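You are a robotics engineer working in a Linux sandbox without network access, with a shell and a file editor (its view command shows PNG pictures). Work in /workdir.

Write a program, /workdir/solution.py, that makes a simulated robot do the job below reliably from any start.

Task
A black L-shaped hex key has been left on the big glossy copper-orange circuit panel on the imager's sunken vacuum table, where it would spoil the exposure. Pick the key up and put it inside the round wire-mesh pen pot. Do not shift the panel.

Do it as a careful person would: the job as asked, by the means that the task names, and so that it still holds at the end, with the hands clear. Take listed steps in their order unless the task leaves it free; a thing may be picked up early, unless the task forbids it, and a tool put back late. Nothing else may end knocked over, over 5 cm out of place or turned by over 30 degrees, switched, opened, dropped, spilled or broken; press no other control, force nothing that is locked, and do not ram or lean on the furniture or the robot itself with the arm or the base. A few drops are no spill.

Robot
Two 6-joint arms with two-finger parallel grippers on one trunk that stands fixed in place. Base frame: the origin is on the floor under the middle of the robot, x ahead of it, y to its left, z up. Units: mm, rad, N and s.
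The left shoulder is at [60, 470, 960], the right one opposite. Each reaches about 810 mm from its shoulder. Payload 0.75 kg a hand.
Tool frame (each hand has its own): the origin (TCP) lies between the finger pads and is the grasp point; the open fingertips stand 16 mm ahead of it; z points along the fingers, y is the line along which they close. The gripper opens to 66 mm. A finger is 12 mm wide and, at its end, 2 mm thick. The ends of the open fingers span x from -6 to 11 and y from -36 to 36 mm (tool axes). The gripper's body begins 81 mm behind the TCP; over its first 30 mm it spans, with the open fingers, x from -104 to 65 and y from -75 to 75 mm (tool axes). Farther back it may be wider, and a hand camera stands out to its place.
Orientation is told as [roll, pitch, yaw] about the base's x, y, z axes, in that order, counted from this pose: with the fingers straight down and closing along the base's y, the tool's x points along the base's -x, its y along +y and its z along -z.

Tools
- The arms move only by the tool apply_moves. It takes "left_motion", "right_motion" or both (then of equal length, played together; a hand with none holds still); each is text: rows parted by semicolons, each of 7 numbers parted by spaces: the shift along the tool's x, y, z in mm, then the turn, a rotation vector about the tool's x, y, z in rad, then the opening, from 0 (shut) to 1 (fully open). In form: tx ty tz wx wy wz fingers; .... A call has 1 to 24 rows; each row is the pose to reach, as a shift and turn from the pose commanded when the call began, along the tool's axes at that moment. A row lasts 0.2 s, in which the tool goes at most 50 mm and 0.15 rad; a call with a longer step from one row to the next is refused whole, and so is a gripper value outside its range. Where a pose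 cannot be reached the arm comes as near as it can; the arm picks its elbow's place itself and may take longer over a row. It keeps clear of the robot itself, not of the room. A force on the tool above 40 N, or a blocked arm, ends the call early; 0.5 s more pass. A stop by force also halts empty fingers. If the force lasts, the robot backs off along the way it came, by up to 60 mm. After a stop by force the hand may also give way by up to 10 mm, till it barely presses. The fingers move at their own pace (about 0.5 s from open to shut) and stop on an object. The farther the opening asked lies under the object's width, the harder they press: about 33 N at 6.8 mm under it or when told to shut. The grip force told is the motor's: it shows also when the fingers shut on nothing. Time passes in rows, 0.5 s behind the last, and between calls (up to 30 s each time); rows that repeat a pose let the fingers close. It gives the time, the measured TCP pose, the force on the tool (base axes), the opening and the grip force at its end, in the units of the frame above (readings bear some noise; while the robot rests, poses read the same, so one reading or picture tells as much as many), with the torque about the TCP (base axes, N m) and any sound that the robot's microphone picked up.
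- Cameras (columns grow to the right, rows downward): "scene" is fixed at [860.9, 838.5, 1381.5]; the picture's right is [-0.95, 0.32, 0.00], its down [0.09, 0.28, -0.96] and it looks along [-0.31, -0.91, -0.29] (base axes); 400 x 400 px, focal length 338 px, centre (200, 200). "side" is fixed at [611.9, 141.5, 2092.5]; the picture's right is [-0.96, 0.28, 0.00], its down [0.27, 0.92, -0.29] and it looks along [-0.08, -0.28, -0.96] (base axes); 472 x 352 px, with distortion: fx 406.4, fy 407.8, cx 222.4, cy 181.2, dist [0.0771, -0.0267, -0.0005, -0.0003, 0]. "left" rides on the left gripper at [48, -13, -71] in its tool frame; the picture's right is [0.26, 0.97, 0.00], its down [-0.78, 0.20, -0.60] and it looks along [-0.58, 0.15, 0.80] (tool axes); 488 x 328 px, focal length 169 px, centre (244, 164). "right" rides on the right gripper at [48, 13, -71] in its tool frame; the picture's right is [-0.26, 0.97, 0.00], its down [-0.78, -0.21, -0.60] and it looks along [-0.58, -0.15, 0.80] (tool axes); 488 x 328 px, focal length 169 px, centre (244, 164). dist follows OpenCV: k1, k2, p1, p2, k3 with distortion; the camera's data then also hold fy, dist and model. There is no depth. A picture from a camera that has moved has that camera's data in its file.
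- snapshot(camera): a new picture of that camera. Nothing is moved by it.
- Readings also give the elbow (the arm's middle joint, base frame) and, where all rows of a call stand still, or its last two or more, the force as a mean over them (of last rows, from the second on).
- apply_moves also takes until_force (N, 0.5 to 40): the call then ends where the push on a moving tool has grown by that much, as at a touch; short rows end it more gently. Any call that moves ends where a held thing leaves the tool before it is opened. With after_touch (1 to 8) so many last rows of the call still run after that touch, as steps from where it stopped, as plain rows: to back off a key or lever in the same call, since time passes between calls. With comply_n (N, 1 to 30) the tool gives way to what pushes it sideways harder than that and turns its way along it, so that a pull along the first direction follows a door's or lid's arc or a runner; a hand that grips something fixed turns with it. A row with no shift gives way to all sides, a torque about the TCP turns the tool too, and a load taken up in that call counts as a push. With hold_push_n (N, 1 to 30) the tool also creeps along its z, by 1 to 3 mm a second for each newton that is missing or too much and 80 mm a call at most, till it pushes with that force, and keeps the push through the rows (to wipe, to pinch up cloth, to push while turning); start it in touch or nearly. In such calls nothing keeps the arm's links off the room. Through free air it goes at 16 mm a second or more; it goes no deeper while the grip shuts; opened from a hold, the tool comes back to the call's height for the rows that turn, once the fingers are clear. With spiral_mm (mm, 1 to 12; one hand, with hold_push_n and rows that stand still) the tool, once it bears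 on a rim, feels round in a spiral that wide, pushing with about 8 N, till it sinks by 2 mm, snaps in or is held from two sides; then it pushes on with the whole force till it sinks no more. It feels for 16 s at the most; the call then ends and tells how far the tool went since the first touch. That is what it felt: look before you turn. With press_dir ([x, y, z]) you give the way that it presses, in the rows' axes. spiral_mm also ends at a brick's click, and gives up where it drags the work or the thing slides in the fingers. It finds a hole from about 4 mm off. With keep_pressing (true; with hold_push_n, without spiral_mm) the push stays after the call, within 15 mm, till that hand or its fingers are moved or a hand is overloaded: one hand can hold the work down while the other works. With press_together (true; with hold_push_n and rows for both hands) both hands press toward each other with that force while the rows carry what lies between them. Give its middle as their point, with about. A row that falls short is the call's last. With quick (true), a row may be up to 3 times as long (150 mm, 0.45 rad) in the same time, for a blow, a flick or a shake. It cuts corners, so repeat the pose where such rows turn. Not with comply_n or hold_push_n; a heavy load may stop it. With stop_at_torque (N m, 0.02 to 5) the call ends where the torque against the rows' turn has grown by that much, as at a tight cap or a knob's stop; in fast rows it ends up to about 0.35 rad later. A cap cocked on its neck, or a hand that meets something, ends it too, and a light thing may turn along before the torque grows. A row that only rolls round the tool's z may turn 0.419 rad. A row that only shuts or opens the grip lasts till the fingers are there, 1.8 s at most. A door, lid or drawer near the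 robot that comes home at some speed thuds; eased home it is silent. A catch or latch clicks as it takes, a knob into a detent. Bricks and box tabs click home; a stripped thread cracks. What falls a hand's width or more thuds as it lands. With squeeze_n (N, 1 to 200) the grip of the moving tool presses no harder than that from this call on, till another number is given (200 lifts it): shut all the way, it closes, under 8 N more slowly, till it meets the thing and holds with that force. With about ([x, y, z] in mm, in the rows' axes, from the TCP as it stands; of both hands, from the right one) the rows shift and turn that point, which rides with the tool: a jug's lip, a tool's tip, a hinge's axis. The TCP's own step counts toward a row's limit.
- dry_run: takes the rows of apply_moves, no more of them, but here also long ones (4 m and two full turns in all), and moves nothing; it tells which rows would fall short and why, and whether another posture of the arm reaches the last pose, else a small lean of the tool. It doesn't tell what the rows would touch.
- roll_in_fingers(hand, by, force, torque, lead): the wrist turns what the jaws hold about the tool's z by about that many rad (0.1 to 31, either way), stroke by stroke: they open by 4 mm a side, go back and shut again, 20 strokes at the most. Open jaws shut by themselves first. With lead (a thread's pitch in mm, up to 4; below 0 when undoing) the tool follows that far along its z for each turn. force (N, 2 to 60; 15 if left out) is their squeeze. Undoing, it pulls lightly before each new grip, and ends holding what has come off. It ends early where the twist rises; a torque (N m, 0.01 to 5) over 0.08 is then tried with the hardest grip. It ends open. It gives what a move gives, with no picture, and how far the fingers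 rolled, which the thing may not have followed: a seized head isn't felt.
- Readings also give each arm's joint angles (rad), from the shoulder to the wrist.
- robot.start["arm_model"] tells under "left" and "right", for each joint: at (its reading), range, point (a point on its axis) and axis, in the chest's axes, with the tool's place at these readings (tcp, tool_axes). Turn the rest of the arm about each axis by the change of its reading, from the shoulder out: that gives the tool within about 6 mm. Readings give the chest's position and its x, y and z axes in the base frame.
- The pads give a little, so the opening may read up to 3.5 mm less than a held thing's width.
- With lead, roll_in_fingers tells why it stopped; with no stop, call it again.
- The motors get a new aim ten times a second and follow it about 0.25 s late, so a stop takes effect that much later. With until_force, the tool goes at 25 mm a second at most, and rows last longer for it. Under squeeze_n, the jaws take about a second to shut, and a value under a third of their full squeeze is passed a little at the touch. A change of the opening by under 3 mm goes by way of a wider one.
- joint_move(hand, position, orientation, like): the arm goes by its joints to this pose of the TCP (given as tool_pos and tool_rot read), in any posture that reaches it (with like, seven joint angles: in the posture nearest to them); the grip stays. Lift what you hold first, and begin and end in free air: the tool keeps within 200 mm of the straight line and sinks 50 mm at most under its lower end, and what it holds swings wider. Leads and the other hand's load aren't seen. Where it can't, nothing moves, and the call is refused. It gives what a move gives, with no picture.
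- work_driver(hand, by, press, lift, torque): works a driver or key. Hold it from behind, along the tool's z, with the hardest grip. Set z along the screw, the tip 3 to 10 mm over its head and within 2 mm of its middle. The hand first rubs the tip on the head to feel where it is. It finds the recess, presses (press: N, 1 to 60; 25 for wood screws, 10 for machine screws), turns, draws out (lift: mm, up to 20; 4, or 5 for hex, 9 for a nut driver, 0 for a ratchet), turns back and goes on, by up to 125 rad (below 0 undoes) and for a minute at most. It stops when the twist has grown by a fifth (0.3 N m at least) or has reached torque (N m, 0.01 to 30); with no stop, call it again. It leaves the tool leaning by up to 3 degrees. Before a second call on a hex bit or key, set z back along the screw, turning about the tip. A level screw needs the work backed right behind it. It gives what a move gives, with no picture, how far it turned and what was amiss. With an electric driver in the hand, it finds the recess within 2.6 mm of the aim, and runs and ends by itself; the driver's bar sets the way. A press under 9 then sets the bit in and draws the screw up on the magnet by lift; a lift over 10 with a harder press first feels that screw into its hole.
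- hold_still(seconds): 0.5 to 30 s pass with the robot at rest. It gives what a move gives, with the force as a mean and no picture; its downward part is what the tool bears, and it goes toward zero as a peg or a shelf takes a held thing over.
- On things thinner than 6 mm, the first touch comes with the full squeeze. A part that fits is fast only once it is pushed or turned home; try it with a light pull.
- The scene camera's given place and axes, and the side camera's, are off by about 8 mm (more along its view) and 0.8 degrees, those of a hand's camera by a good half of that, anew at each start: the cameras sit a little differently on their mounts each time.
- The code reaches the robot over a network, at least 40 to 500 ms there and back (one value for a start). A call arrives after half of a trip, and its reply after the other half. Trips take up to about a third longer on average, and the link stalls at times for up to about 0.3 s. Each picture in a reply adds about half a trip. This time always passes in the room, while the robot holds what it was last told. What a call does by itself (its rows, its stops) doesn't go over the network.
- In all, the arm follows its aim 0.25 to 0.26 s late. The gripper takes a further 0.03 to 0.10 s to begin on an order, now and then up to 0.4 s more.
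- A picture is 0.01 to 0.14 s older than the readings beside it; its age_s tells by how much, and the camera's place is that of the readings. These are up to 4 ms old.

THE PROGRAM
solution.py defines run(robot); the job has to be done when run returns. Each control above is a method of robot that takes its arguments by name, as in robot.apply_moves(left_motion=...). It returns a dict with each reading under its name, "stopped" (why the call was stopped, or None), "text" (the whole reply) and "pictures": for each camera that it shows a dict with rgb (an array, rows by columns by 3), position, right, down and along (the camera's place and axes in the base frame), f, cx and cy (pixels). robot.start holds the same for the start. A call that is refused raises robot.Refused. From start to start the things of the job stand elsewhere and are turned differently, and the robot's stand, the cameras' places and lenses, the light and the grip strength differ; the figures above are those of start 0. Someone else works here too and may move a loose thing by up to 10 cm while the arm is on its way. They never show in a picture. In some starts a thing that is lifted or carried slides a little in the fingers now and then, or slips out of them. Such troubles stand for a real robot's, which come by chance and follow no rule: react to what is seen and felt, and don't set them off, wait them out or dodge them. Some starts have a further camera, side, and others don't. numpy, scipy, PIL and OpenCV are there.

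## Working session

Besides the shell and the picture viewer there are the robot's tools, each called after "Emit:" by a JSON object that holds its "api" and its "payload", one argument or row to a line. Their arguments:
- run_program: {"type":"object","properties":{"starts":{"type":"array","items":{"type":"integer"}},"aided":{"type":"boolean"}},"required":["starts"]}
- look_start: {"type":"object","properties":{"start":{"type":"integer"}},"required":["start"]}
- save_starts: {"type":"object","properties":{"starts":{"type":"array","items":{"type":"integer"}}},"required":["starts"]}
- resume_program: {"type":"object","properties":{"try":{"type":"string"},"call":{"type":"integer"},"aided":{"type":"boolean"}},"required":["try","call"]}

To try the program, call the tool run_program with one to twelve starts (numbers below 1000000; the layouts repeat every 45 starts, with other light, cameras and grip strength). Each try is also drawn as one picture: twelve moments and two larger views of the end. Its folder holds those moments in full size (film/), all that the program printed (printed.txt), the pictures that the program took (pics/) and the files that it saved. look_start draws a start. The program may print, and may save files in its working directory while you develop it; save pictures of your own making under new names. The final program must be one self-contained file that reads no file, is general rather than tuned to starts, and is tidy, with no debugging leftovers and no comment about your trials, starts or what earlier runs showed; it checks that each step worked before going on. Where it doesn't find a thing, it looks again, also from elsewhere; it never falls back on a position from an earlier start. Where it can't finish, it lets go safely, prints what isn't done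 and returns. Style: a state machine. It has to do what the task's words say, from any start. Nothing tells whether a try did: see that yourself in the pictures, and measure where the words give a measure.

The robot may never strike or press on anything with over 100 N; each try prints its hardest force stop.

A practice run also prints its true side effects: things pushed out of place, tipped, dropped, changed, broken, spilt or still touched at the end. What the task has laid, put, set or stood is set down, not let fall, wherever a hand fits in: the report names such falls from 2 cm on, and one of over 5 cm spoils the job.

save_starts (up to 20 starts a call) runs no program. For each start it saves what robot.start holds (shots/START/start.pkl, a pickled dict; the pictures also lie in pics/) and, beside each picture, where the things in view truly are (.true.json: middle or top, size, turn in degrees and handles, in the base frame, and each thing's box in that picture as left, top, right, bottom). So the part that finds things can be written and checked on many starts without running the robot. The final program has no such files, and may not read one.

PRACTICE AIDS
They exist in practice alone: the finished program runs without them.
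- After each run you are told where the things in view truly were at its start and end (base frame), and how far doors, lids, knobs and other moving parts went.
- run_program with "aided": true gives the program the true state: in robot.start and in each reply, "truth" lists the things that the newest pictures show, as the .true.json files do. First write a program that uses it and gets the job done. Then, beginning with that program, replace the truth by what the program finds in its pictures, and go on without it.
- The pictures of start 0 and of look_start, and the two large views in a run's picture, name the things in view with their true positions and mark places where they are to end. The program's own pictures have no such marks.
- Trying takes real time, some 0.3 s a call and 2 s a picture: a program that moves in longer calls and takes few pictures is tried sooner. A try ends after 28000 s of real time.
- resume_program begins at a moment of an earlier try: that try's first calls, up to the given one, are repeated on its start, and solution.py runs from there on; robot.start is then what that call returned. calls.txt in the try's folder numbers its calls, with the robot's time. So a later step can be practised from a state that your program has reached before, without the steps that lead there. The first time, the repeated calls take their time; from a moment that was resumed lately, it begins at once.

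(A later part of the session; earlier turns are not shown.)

```bash
cd /workdir && ls && cat b.sh f.sh && wc -l src/*.py && diff -q final_v1.py solution.py
```

```text
a1.py
a2.py
a3.py
a4.py
a5.py
a6.py
a7.py
a8.py
b.sh
bad0.pkl
bad1.pkl
base_exp.py
br.py
calls.py
cf.py
cn.py
corners.pkl
cy.py
d1.py
d2.py
d3.py
d4.py
d5.py
d6.py
ds.py
e_.py
ed.py
ext.pkl
ext.py
f.sh
final_v1.py
holds.pkl
inpot.pkl
inpot_r.pkl
ip1.py
ip2.py
ip3.py
k1.pkl
k1.py
k2.pkl
k2.py
k3.py
k4.py
k5.py
k6.py
k7.py
k8.py
k9.py
kin.py
lib.py
lk.py
lv.py
man.py
mc.py
mc2.py
mc2.sh
mc2_0.pkl
mc2_1.pkl
mc3.py
mc4.py
mkexp.py
mkres.py
mont.py
mont2.py
moved.py
mv.py
mv2.py
o0.txt
o1.txt
o2.txt
p1.py
p2.py
p3.py
pc.py
pics
pr1.py
pr2.py
pr3.py
ps.py
pt0.pkl
pt1.pkl
pt1.py
pt2.py
q1.pkl
q1.py
q2.py
q3.py
q4.py
rel.py
rm.py
runs
s0.pkl
s1.pkl
s2.pkl
s3.pkl
say.py
seq.py
shots
sl.py
sl2.py
sl3.py
sl4.py
sl5.py
sl6.py
slips.py
solution.py
src
src_v1
src_v2
src_v3
src_v4
src_v5
src_v6
src_v7
st.py
start0
study.py
summ.py
summ2.py
sw1.py
sw2.py
sw3.py
sw4.py
sw5.py
sw6.py
swings.pkl
t1.py
t2.py
td.py
td2.py
td3.py
tips.py
touch.py
v
vk.py
vw.py
cd /workdir; cat src/p1_vision.py src/p2_arm.py src/p3_plan.py src/p4_job.py src/dev.py > solution.py; python3 -c "import ast;ast.parse(open('/workdir/solution.py').read())"
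cd /workdir; cat src/p1_vision.py src/p2_arm.py src/p3_plan.py src/p4_job.py > solution.py
   73 src/dev.py
   20 src/drop.py
   47 src/e1.py
   11 src/e2.py
   11 src/e3.py
   10 src/e4.py
   44 src/e5.py
  548 src/p1_vision.py
  169 src/p2_arm.py
  330 src/p3_plan.py
  450 src/p4_job.py
 1713 total
```

```bash
cd /workdir && cat src/p1_vision.py
```

```text
"""Moves the hex key from the circuit panel into the mesh pen pot.

The key is longer than the pot is wide, and often no single arm reaches both. So one
hand lifts the key off the panel and lays it on the counter; the hand nearer to the pot
takes it by the end of its long leg, turns it upright and stands it in the pot.

Units are mm, rad, N and s, in the robot's base frame.
"""
from copy import copy
from dataclasses import dataclass, replace

import cv2
import numpy as np
from scipy.ndimage import gaussian_filter1d
from scipy.optimize import least_squares
from scipy.spatial.transform import Rotation, Slerp

UP = np.array([0.0, 0.0, 1.0])
HANDS = ("left", "right")

# The station and its things. Heights are first guesses that sight and touch correct.
PANEL_Z, COUNTER_Z = 874.0, 900.0
KEY_LONG, KEY_SHORT, KEY_RADIUS = 92.8, 34.8, 3.2      # legs from the bend's middle
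UPRIGHT_GRIP = KEY_LONG - 15                           # where the key is held for the pot
POT_RADIUS, POT_HEIGHT, POT_FLOOR = 39.0, 97.0, 3.0
WORKSPACE = (180.0, 900.0, -620.0, 620.0)              # x from, x to, y from, y to
REACHABLE = (220.0, 830.0, -500.0, 530.0)
SURE, SEEN, FAINT = 0.6, 0.42, 0.28                    # scores of a fit, for key and pot alike

# The gripper, in tool axes. TIP lies between the fingertips' corners on the camera's side.
TIP = np.array([9.0, 0.0, 16.0])
FULL_WIDTH = 66.0
FINGER = np.array([[9, 0, 16], [-3, 0, 16], [9, 2, 16], [-3, 2, 16],
                   [16, 0, -50], [-11, 0, -50], [16, 36, -50], [-11, 36, -50]], float)
CARRIAGE = np.array([[x, y, z] for x in (-40, 16) for y in (0, 40) for z in (-40, -81)], float)
BODY = np.array([[x, y, z] for x in (-104, -50, 10, 65) for y in (-75, -25, 25, 75)
                 for z in (-81, -111)]
                + [[x, y, z] for x in (-45, 45) for y in (-45, 45) for z in (-155, -200, -240)], float)


def unit(v):
    return v / np.linalg.norm(v, axis=-1, keepdims=True)


def turn(rotvec):
    return Rotation.from_rotvec(rotvec).as_matrix()


def rotvec(matrix):
    return Rotation.from_matrix(matrix).as_rotvec()


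def heading(angle):
    angle = np.asarray(angle, float)
    return np.stack([np.cos(angle), np.sin(angle), np.zeros_like(angle)], -1)


def sample(image, uv):
    """Bilinear values of an image at pixel positions; NaN outside it."""
    flat = np.nan_to_num(uv.reshape(-1, 2), nan=-9.0).clip(-9, 9999).astype(np.float32)
    count = len(flat)
    grid = np.resize(flat, (-(-count // 1000), 1000, 2))
    values = cv2.remap(image, grid, None, cv2.INTER_LINEAR, borderValue=np.nan)
    return values.ravel()[:count].reshape(uv.shape[:-1])


def climb(score, mean, spread, rounds=9, batch=900):
    """Maximises score(parameter rows, blur) by the cross-entropy method, coarse to fine."""
    rng = np.random.default_rng(0)
    cov = spread.T @ spread
    for step in range(rounds):
        rows = rng.multivariate_normal(mean, cov, batch)
        rows[0] = mean
        values = score(rows, max(0.0, 1.0 - step / (rounds - 3)))
        elite = rows[np.argsort(-values)[:batch // 16]]
        mean, cov = elite.mean(0), 1.2 * np.cov(elite.T) + 0.05 * cov
    return mean


# ---------------------------------------------------------------------------- cameras

class View:
    """A picture with its camera. Pixels that show the hand's own fingers are NaN."""

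    def __init__(self, picture):
        self.rgb = picture["rgb"].astype(np.float32)
        self.position = np.array(picture["position"], float)
        axes = np.stack([picture["right"], picture["down"], picture["along"]], 1)
        self.axes = Rotation.from_matrix(axes).as_matrix()
        self.focal = np.array([picture["f"], picture.get("fy", picture["f"])], float)
        self.centre = np.array([picture["cx"], picture["cy"]], float) - 0.5
        self.dist = np.array(picture.get("dist", np.zeros(5)), float)
        self.shade = np.log(cv2.GaussianBlur(self.rgb.sum(2), (0, 0), 0.6) + 20)
        self.red = np.log(cv2.GaussianBlur(self.rgb[..., 0] + 0.1 * self.rgb[..., 1], (0, 0), 0.6) + 20)
        self.edges = np.hypot(cv2.Sobel(self.red, -1, 1, 0), cv2.Sobel(self.red, -1, 0, 1)) / 8
        self.green = cv2.GaussianBlur(self.rgb[..., 1], (0, 0), 1.0)
        self.grain = cv2.GaussianBlur(abs(self.shade - cv2.medianBlur(self.shade, 5)), (0, 0), 1.2)
        self.hidden = np.zeros(self.shade.shape, bool)

    def project(self, points):
        v = (np.asarray(points, float) - self.position) @ self.axes
        depth = np.where(v[..., 2] > 5, v[..., 2], np.nan)
        x, y = v[..., 0] / depth, v[..., 1] / depth
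        if self.dist.any():
            k1, k2, p1, p2, k3 = self.dist
            r2 = np.where(x * x + y * y < 1.5, x * x + y * y, np.nan)
            gain = 1 + r2 * (k1 + r2 * (k2 + r2 * k3))
            x, y = (x * gain + 2 * p1 * x * y + p2 * (r2 + 2 * x * x),
                    y * gain + p1 * (r2 + 2 * y * y) + 2 * p2 * x * y)
        return np.stack([x, y], -1) * self.focal + self.centre

    def rays(self, uv):
        xy = (np.asarray(uv, float) - self.centre) / self.focal
        if self.dist.any():
            xy = cv2.undistortPoints(xy[:, None], np.eye(3), self.dist)[:, 0]
        return unit(np.c_[xy, np.ones(len(xy))]) @ self.axes.T

    def silhouette(self, solid):
        """The pixels that the convex solid with these corners covers."""
        uv = self.project(solid)
        uv = uv[np.isfinite(uv).all(1)].clip(-9999, 9999).round().astype(np.int32)
        mask = np.zeros(self.shade.shape, np.uint8)
        if len(uv):
            cv2.fillConvexPoly(mask, cv2.convexHull(uv), 1)
        return cv2.dilate(mask, np.ones((5, 5), np.uint8)) > 0

    def hide(self, solid):
        self.hidden |= self.silhouette(solid)
        for image in (self.shade, self.red, self.edges, self.green, self.grain):
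            image[self.hidden] = np.nan

    def edge_planes(self):
        """Normals of the planes through the camera and each straight edge, and edge lengths."""
        grey = self.rgb[..., :2].mean(2).astype(np.uint8)
        found = cv2.createLineSegmentDetector(cv2.LSD_REFINE_STD).detect(grey)[0]
        ends = np.zeros((0, 2, 2)) if found is None else found.reshape(-1, 2, 2)
        length = np.linalg.norm(ends[:, 1] - ends[:, 0], axis=1)
        column, row = ends.mean(1).astype(int).T
        keep = (length > 14) & ~self.hidden[row, column]
        if not keep.any():
            return np.zeros((0, 3)), length[keep]
        return unit(np.cross(self.rays(ends[keep, 0]), self.rays(ends[keep, 1]))), length[keep]


def room_yaw(view):
    """The direction of the room's walls and furniture, within a quarter turn."""
    normals, length = view.edge_planes()
    angles = np.radians(np.arange(-45, 45, 0.25))
    miss = np.minimum(np.abs(heading(angles) @ normals.T),
                      np.abs(heading(angles + np.pi / 2) @ normals.T))
    return angles[(np.minimum(length, 80) * np.exp(-0.5 * (miss / 0.02) ** 2)).sum(1).argmax()]


def tilt_error(view, yaw, doubt):
    """The turn that lines the picture's straight edges up with the room's three axes.

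    Wherever the edges leave it open, it is held back by its expected size, doubt.
    """
    normals, length = view.edge_planes()
    room = turn(UP * yaw)
    normals = normals @ room
    noise = np.hypot(0.004, 0.35 / length)
    steps = np.linspace(-2.7, 2.7, 13) * doubt
    grid = np.stack(np.meshgrid(steps, steps, steps), -1).reshape(-1, 3)
    miss = np.abs(turn(grid) @ normals.T).min(1)
    votes = (np.minimum(length, 80) * np.exp(-0.5 * (miss / np.hypot(noise, 0.012)) ** 2)).sum(1)
    error = turn(grid[(votes - 20 * (grid ** 2).sum(1) / doubt ** 2).argmax()])
    for step in range(12):
        turned = normals @ error.T
        axis = np.abs(turned).argmin(1)
        miss = turned[np.arange(len(turned)), axis]
        slope = np.cross(turned, np.eye(3)[axis])
        scale = np.hypot(noise, 0.012 * 0.6 ** step)
        weight = 1 / (scale * (1 + (miss / scale / 1.5) ** 2)) ** 2
        matrix = (slope.T * weight) @ slope + np.eye(3) / doubt ** 2
        pull = slope.T @ (weight * miss) + rotvec(error) / doubt ** 2
        error = turn(-np.linalg.solve(matrix, pull)) @ error
    return room @ error @ room.T


def mount_from_fingertips(view):
    """The camera's true place in tool axes, from the open fingertips, or None.

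    The view's camera has to be given in tool axes.
    """
    tips = np.array([TIP + [0, side * FULL_WIDTH / 2, 0] for side in (-1, 1)])
    steps = np.arange(-26, 26.1, 0.5)
    shifts = np.stack(np.meshgrid(steps, steps), -1)
    seen = []
    for tip, side in zip(tips, (-1, 1)):
        apex = view.project(tip)
        edges = unit(view.project(tip + np.array([[-5, 0, 0], [1, 5 * side, -10]])) - apex)
        fit = 1.0
        for edge, other in (edges, edges[::-1]):
            out = np.array([-edge[1], edge[0]])
            out *= -1.2 * np.sign(out @ other)
            spots = apex + shifts + edge * np.arange(2, 11, 1.5)[:, None, None, None]
            step = sample(view.shade, spots + out) - sample(view.shade, spots - out)
            fit = fit * np.tanh(step / 0.8).mean(0).clip(0)
        if np.nanmax(fit) < 0.2:
            return None
        seen.append(apex + shifts.reshape(-1, 2)[np.nanargmax(fit)])
    result = least_squares(lambda d: (view.project(tips - d) - seen).ravel(), np.zeros(3))
    if np.abs(result.fun).max() > 1.5 or np.linalg.norm(result.x) > 20:
        return None
    return view.position + result.x


def ground_grid(box, cell, z):
    x, y = np.meshgrid(np.arange(box[0], box[1], cell), np.arange(box[2], box[3], cell),
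                       indexing="ij")
    return np.stack([x, y, np.full_like(x, z)], -1)


def box_around(point, reach):
    return (point[0] - reach, point[0] + reach, point[1] - reach, point[1] + reach)


def peaks(score, count, spacing):
    """Indices of the highest separate peaks of a map."""
    score = np.nan_to_num(score, nan=-9.0).astype(np.float32)
    top = cv2.dilate(score, np.ones((2 * spacing + 1,) * 2, np.uint8))
    spots = np.argwhere((score >= top) & (score > 0))
    return [tuple(spot) for spot in spots[np.argsort(-score[tuple(spots.T)])[:count]]]


# ---------------------------------------------------------------------------- the key

@dataclass
class Key:
    """A resting key: its bend, its long leg's yaw, and the side its short leg is on.

    A fallen key may also rest with its short leg straight up (side 0), or across the bed's
    edge: with its long leg propped on that, or with its short leg drooping into the bed.
    """
    bend: np.ndarray
    yaw: float
    side: int
    level: float = COUNTER_Z    # that the underside of the bend is taken to be at
    pitch: float = 0.0          # by which the long leg rises from the bend
    droop: float = 0.0          # by which the short leg sinks from the bend
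    gauged: bool = False        # whether the hand that is to take it has measured that level
    score: float = 0.0

    @property
    def astride(self):
        return bool(self.pitch or self.droop)

    @property
    def flat(self):
        return self.side != 0 and not self.astride

    @property
    def long_way(self):
        return heading(self.yaw) * np.cos(self.pitch) + UP * np.sin(self.pitch)

    @property
    def short_way(self):
        rise = -np.sin(self.droop) if self.side else 1.0
        return heading(self.yaw + np.pi / 2) * self.side * np.cos(self.droop) + UP * rise

    @property
    def middle(self):
        return self.bend + self.long_way * 45 + self.short_way * [10, 10, 0]

    def points(self):
        legs = np.vstack([np.linspace(0, KEY_LONG, 6)[:, None] * self.long_way,
                          np.linspace(17, KEY_SHORT, 2)[:, None] * self.short_way])
        return self.bend[..., None, :] + legs


def outline_contrast(view, bend, long_way, short_way, blur):
    """How much darker than its surroundings each part of the key's outline is.

    Takes rows of poses. Gives, for each, a value between -1 and 1 for both sides of each
    half of the long leg, both sides of the short leg, and the three ends (NaN if unseen).
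    """
    def contrast(points, way, mode):
        ray = points - view.position
        pixel = np.linalg.norm(ray, axis=-1, keepdims=True) / view.focal[0]
        ray = unit(ray)
        if mode == "end":
            facing = (way * ray).sum(-1, keepdims=True)
            out, edge = unit(way - facing * ray), KEY_RADIUS * np.abs(facing)
        else:
            out, edge = mode * unit(np.cross(way, ray)), KEY_RADIUS
        gap = pixel * (1.3 + 2.2 * blur)
        inner = edge - gap if mode == "end" else np.maximum(edge - gap, 0)
        step = (sample(view.red, view.project(points + out * (edge + gap)))
                - sample(view.red, view.project(points + out * inner)))
        values = 0.7 * np.tanh(step / 0.08) + 0.3 * np.tanh(step / 0.4)
        seen = np.isfinite(values).sum(1)
        return np.where(seen * 2 >= values.shape[1], np.nansum(values, 1) / seen.clip(1), np.nan)

    def along(way, start, stop, count):
        return bend[:, None] + way[:, None] * np.linspace(start, stop, count)[:, None]

    legs = ((long_way, 8, 48, 7), (long_way, 52, KEY_LONG - 2, 7), (short_way, 9, KEY_SHORT - 2, 6))
    parts = [contrast(along(*leg), leg[0][:, None], side) for leg in legs for side in (-1, 1)]
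    for way, length in ((long_way, KEY_LONG), (short_way, KEY_SHORT), (-long_way, KEY_RADIUS)):
        parts.append(contrast(along(way, length, length, 1), way[:, None], "end"))
    return np.stack(parts, 1)


OUTLINE_WEIGHTS = np.array([1, 1, 1, 1, 1, 1, 0.8, 0.6, 0.6]) / 8.0


def key_score(view, key):
    """One figure for a fit: a key shows all its parts and ends, and lies in plain surroundings."""
    parts = outline_contrast(view, key.bend[None], key.long_way[None], key.short_way[None], 0.0)[0]
    parts = np.nan_to_num(parts, nan=0.2)
    weakest_leg = parts[:6].reshape(3, 2).mean(1).min()
    u, v = np.meshgrid(np.arange(-30, 126, 3.0), np.arange(-63, 66, 3.0))
    away = np.minimum(np.hypot(u - u.clip(0, KEY_LONG), v),
                      np.hypot(u, v - v.clip(*sorted([0, KEY_SHORT * key.side]))))
    band = (10 < away) & (away < 28)
    around = key.bend + u[band, None] * key.long_way + v[band, None] * heading(key.yaw + np.pi / 2)
    clutter = np.nan_to_num(np.tanh(sample(view.edges, view.project(around)) / 0.15), nan=0.1).mean()
    return float(0.25 * parts[:6].mean() + 0.25 * weakest_leg + 0.5 * parts[6:].mean() - 1.3 * clutter)


def fit_key(view, guess, shift=5.0, height_doubt=4.0):
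    """Refines a lying key's pose, its height too, on its outline in the picture."""
    height_doubt = 1.7 if guess.gauged else height_doubt

    def score(rows, blur):
        keys = replace(guess, bend=rows[:, :3], yaw=rows[:, 3])
        parts = outline_contrast(view, keys.bend, keys.long_way, keys.short_way, blur)
        fit = np.nan_to_num(parts, nan=0.1) @ OUTLINE_WEIGHTS
        return fit - 0.004 * ((rows[:, 2] - KEY_RADIUS - guess.level) / height_doubt) ** 2

    ray = guess.middle - view.position
    swing = np.r_[-45 * heading(guess.yaw + np.pi / 2), 1]
    spread = np.array([[shift, 0, 0, 0], [0, shift, 0, 0],
                       np.r_[ray / ray[2], 0] * min(height_doubt, shift), swing * 0.06])
    best = climb(score, np.r_[guess.bend, guess.yaw], spread)
    key = replace(guess, bend=best[:3], yaw=best[3])
    return replace(key, score=key_score(view, key))


def other_postures(view, key, counter):
    """The other ways for a level key to rest in which its long leg shows at the same place."""
    def resting(point, level):
        ray = point - view.position
        return point + ray / ray[2] * (level + KEY_RADIUS - point[2])

    level, ends = float(counter.level(key.middle)), key.points()[[0, 5]]
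    for side in (0,) if key.side else (-1, 1):
        yield Key(resting(key.bend, level), key.yaw, side, level)
    bend, end = (resting(point, COUNTER_Z) for point in ends)
    if counter.from_bed(bend) < 0 < counter.from_bed(end):
        yield from (Key(bend, key.yaw, side, droop=0.92) for side in (-1, 1))
    normal, pitches = np.cross(*(ends - view.position)), np.arange(0.26, 0.7, 0.02)
    askew = np.arcsin((np.tan(pitches) * normal[2] / (normal @ np.cross(UP, key.long_way))).clip(-1, 1))
    for sign, end in zip((1, -1), ends):
        foot, yaws = resting(end, PANEL_Z), key.yaw - sign * askew
        spans = sign * heading(yaws) * (COUNTER_Z - PANEL_Z) / np.tan(pitches)[:, None]
        off_edge = abs(counter.from_bed(foot + spans))
        best = off_edge.argmin()
        if key.side and off_edge[best] < 8 and counter.from_bed(foot) < -20:
            propped = Key(foot, yaws[best], key.side, pitch=sign * pitches[best])
            bend = foot - propped.long_way * KEY_LONG * (sign < 0)
            yield replace(propped, bend=bend, level=bend[2] - KEY_RADIUS)


def best_posture(view, key, counter):
    """The key, unless it fits clearly better in another posture."""
    other = max((fit_key(view, guess) for guess in other_postures(view, key, counter)),
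                key=lambda fit: fit.score)
    return other if other.score > max(key.score + (0.06 if other.side else 0.12), SEEN) else key


def search_key(view, box, counter, fallen, count=5):
    """Fits of the most key-like dark shapes that lie within the box, best first.

    Only a key that has fallen may rest other than flat.
    """
    cell = 2.0
    ground = ground_grid(box, cell, 0.0)
    ground[..., 2] = counter.level(ground) + KEY_RADIUS
    uv = view.project(ground)
    red = np.nan_to_num(view.red, nan=0.0)
    pixel = np.linalg.norm(ground - view.position, axis=-1) / view.focal[0]
    dark = np.zeros(pixel.shape, np.float32)
    for size in (35, 21, 13, 7):
        disc = cv2.getStructuringElement(cv2.MORPH_ELLIPSE, (size, size))
        thin = np.where(view.hidden, np.nan, cv2.morphologyEx(red, cv2.MORPH_BLACKHAT, disc))
        dark = np.where((size == 35) | (13 / pixel < size), np.tanh(sample(thin, uv) / 0.15), dark)
    dark = np.nan_to_num(dark, nan=0.1).astype(np.float32)

    def mean_along(start, stop):
        kernel = np.zeros((61, 61), np.float32)
        a, b = (np.round((p[1::-1] / cell + 30) * 16).astype(int).tolist() for p in (start, stop))
        kernel = cv2.line(kernel.astype(np.uint8), a, b, 255, 1, cv2.LINE_AA, 4).astype(np.float32)
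        return kernel / kernel.sum()

    best, pose = np.full(dark.shape, -9.0), np.zeros(dark.shape + (2,))
    for yaw in np.radians(np.arange(0, 360, 6)):
        u, v = heading(yaw), heading(yaw + np.pi / 2)
        bend = -45 * u

        def ridge(start, stop, across):
            flanks = sum(mean_along(start + s * across, stop + s * across) for s in (-12, 12))
            return cv2.filter2D(dark, -1, mean_along(start, stop) - 0.5 * flanks)

        long_leg = np.minimum(ridge(bend, 0 * u, v), ridge(0 * u, 45 * u, v))
        beyond = cv2.filter2D(dark, -1, mean_along(54 * u, 59 * u) + mean_along(-59 * u, -55 * u))
        for side in (-1, 1):
            short_leg = ridge(bend + side * 10 * v, bend + side * 32 * v, u)
            value = long_leg + 0.5 * short_leg + np.minimum(long_leg, short_leg) - 0.3 * beyond
            better = value > best
            best[better], pose[better] = value[better], (yaw, side)
    keys = []
    for spot in peaks(best * (counter.from_brink(ground) > -8), count, 8):
        (yaw, side), middle = pose[spot], ground[spot]
        key = fit_key(view, Key(middle - 45 * heading(yaw), yaw, int(side), middle[2] - KEY_RADIUS))
        key = best_posture(view, key, counter) if fallen else key
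        doubt = 0.15 * (counter.at_bed_frame(key.points()) and not key.astride) + 0.08 * (not key.flat)
        keys.append(replace(key, score=key.score - doubt))
    return sorted(keys, key=lambda key: -key.score)


def swung(load, angle):
    """The points of a key held upright (tool axes), swung towards the line of the fingers."""
    grip = load[0] + unit(load[5] - load[0]) * UPRIGHT_GRIP
    return grip + (load - grip) @ turn(np.multiply.outer(angle, [0, -1, 0]))


def swing_in_fingers(view, load):
    """How far (rad) the held key has swung. The view's camera has to be given in tool axes.

    As it was gripped, the fingers hide its short leg; once it has swung, that shows past them.
    Its end is dark even in red, which tells it from a sliver of the pot.
    """
    angles = np.arange(0.15, 0.9, 0.015)
    bends, ends = (np.stack([swung(load, angles)[:, i] + [0, y, 0] for y in (-3, 0, 3)]) for i in (0, 7))
    leg, out = np.linspace(bends, ends, 11)[:10], unit(np.cross([0, 1, 0], bends - view.position))
    beside = [leg[-3:] + 7 * out, leg[-3:] - 8 * out, [ends + 5 * unit(ends - bends) + 1.5 * out]]

    def within(image):
        return sample(image, view.project(leg + out))

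    def around(image):
        return np.fmin.reduce([sample(image, view.project(points)).mean(0) for points in beside])

    black_end = around(view.red) - within(view.red)[-2:].max(0) > 0.22
    contrast = (around(view.green).clip(0, 140) + 20) / (np.fmax.reduce(within(view.green)) + 20)
    contrast = np.where(black_end, contrast, 0.0).max(0)
    return angles[contrast.argmax()] if contrast.max() > 1.25 else 0.0


# ---------------------------------------------------------------------------- the pot

@dataclass
class Pot:
    base: np.ndarray
    score: float = 0.0

    @property
    def middle(self):
        return self.base + UP * POT_HEIGHT / 2

    @property
    def mouth(self):
        return self.base + UP * POT_HEIGHT

    def gap(self, points):
        """The least distance from the pot to each set of points."""
        x, y, z = np.moveaxis(points - self.mouth, -1, 0)
        return np.sqrt(((np.sqrt(x * x + y * y) - POT_RADIUS).clip(0) ** 2 + z.clip(0) ** 2).min(-1))


def seen_mean(values, share=0.6):
    """Row means over what is in view, diluted where less than this share is."""
    return np.nansum(values, -1) / np.isfinite(values).sum(-1).clip(share * values.shape[-1])


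def pot_contrast(view, bases, blur, count, share=0.6):
    """For rows of places: how clearly the rim shows as a ring and the floor as a dark disc."""
    ways = heading(np.arange(count) * 2 * np.pi / count)
    results = []
    for height, radius in ((POT_HEIGHT, POT_RADIUS), (2.0, POT_RADIUS - 0.5)):
        ring = bases[:, None] + UP * height + ways * radius
        uv = view.project(ring)
        tangent = unit(view.project(ring + np.cross(UP, ways)) - uv)
        out = np.stack([-tangent[..., 1], tangent[..., 0]], -1)
        out *= np.sign((out * (view.project(ring + ways) - uv)).sum(-1, keepdims=True))
        wire = 1.8 * view.focal[0] / np.linalg.norm(ring - view.position, axis=-1, keepdims=True)
        out *= wire + 1.3 + 2.0 * blur
        inner, middle, outer = (sample(view.shade, uv + s * out) for s in (-1, 0, 1))
        step = (inner + outer) / 2 - middle if height > 50 else outer - (inner + middle) / 2
        results.append(seen_mean(np.tanh(step / 0.3), share))
    return np.stack(results, 1)


def pot_score(view, bases, blur=0.0, count=48):
    """For rows of places: a pot shows a rim, a grainy wall and a dusky floor on a paler counter."""
    ways = heading(np.arange(count) * 2 * np.pi / count)
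    wall = np.vstack([UP * height + ways * POT_RADIUS for height in (25, 50, 75)])
    grain = sample(view.grain, view.project(bases[:, None] + wall))
    disc = sample(view.green, view.project(bases[:, None] + np.vstack([ways * 14, ways * 28])))
    ray = view.position - bases
    near = heading(np.arctan2(ray[:, 1], ray[:, 0])[:, None] + np.linspace(-1.6, 1.6, count // 2))
    apron = sample(view.green, view.project(bases[:, None] + 56 * near))
    pale = np.nan_to_num(np.fmax.reduce(apron, 1), nan=228).clip(140)[:, None]
    return (pot_contrast(view, bases, blur, count) @ [0.6, 0.56]
            + 0.46 * seen_mean(np.tanh(grain / 0.04))
            + 0.26 * seen_mean(np.tanh((apron - seen_mean(disc, 0.01)[:, None] - 30) / 30))
            + 0.28 * seen_mean(np.tanh((disc / pale - 0.18) / 0.08)) - 0.68)


def fit_pot(view, guess):
    def score(rows, blur):
        fit = pot_contrast(view, rows, blur, 60) @ [0.6, 0.4]
        return fit - 0.004 * ((rows[:, 2] - guess.base[2]) / 5) ** 2

    ray = guess.middle - view.position
    base = climb(score, guess.base, np.array([[6, 0, 0], [0, 6, 0], 5 * ray / ray[2]]), batch=500)
    return Pot(base, float(pot_score(view, base[None])[0]))


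def fit_rim(view, guess):
    """The pot from the arcs of its rim that show round fingers in its mouth, scored by their contrast."""
    def score(rows, blur):
        strayed = (((rows - guess.base) / [25, 25, 15]) ** 2).sum(1)
        return pot_contrast(view, rows, 0.3 * blur, 90, 0.3)[:, 0] - 0.1 * strayed

    places = np.vstack([ground_grid(box_around(guess.base, 26), 2.0, guess.base[2] + dz).reshape(-1, 3)
                        for dz in (-5, 0, 5)])
    base = climb(score, places[score(places, 1.0).argmax()], np.diag([1.0, 1.0, 2.0]), batch=300)
    return Pot(base, float(pot_contrast(view, base[None], 0.0, 90, 0.2)[0, 0]))


def search_pot(view, box, count=3):
    """Fits of the most pot-like shapes that stand on the counter, best first."""
    ground = ground_grid(box, 5.0, COUNTER_Z)
    score = np.array([pot_score(view, row, 0.6, 24) for row in ground])
    return sorted((fit_pot(view, Pot(ground[i])) for i in peaks(score, count, 6)),
                  key=lambda pot: -pot.score)


def key_in_pot(view, pot):
    """The area (square mm) of the pot's floor that something as black as the key covers."""
    floor = ground_grid(box_around(pot.base, POT_RADIUS), 1.0, pot.base[2] + POT_FLOOR)
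    floor = floor[np.linalg.norm(floor - pot.base, axis=-1) < POT_RADIUS - 3]
    red = sample(view.red, view.project(floor))
    red = red[np.isfinite(red)]
    return int((red < np.median(red) - 0.35).sum()) if len(red) else 0
```

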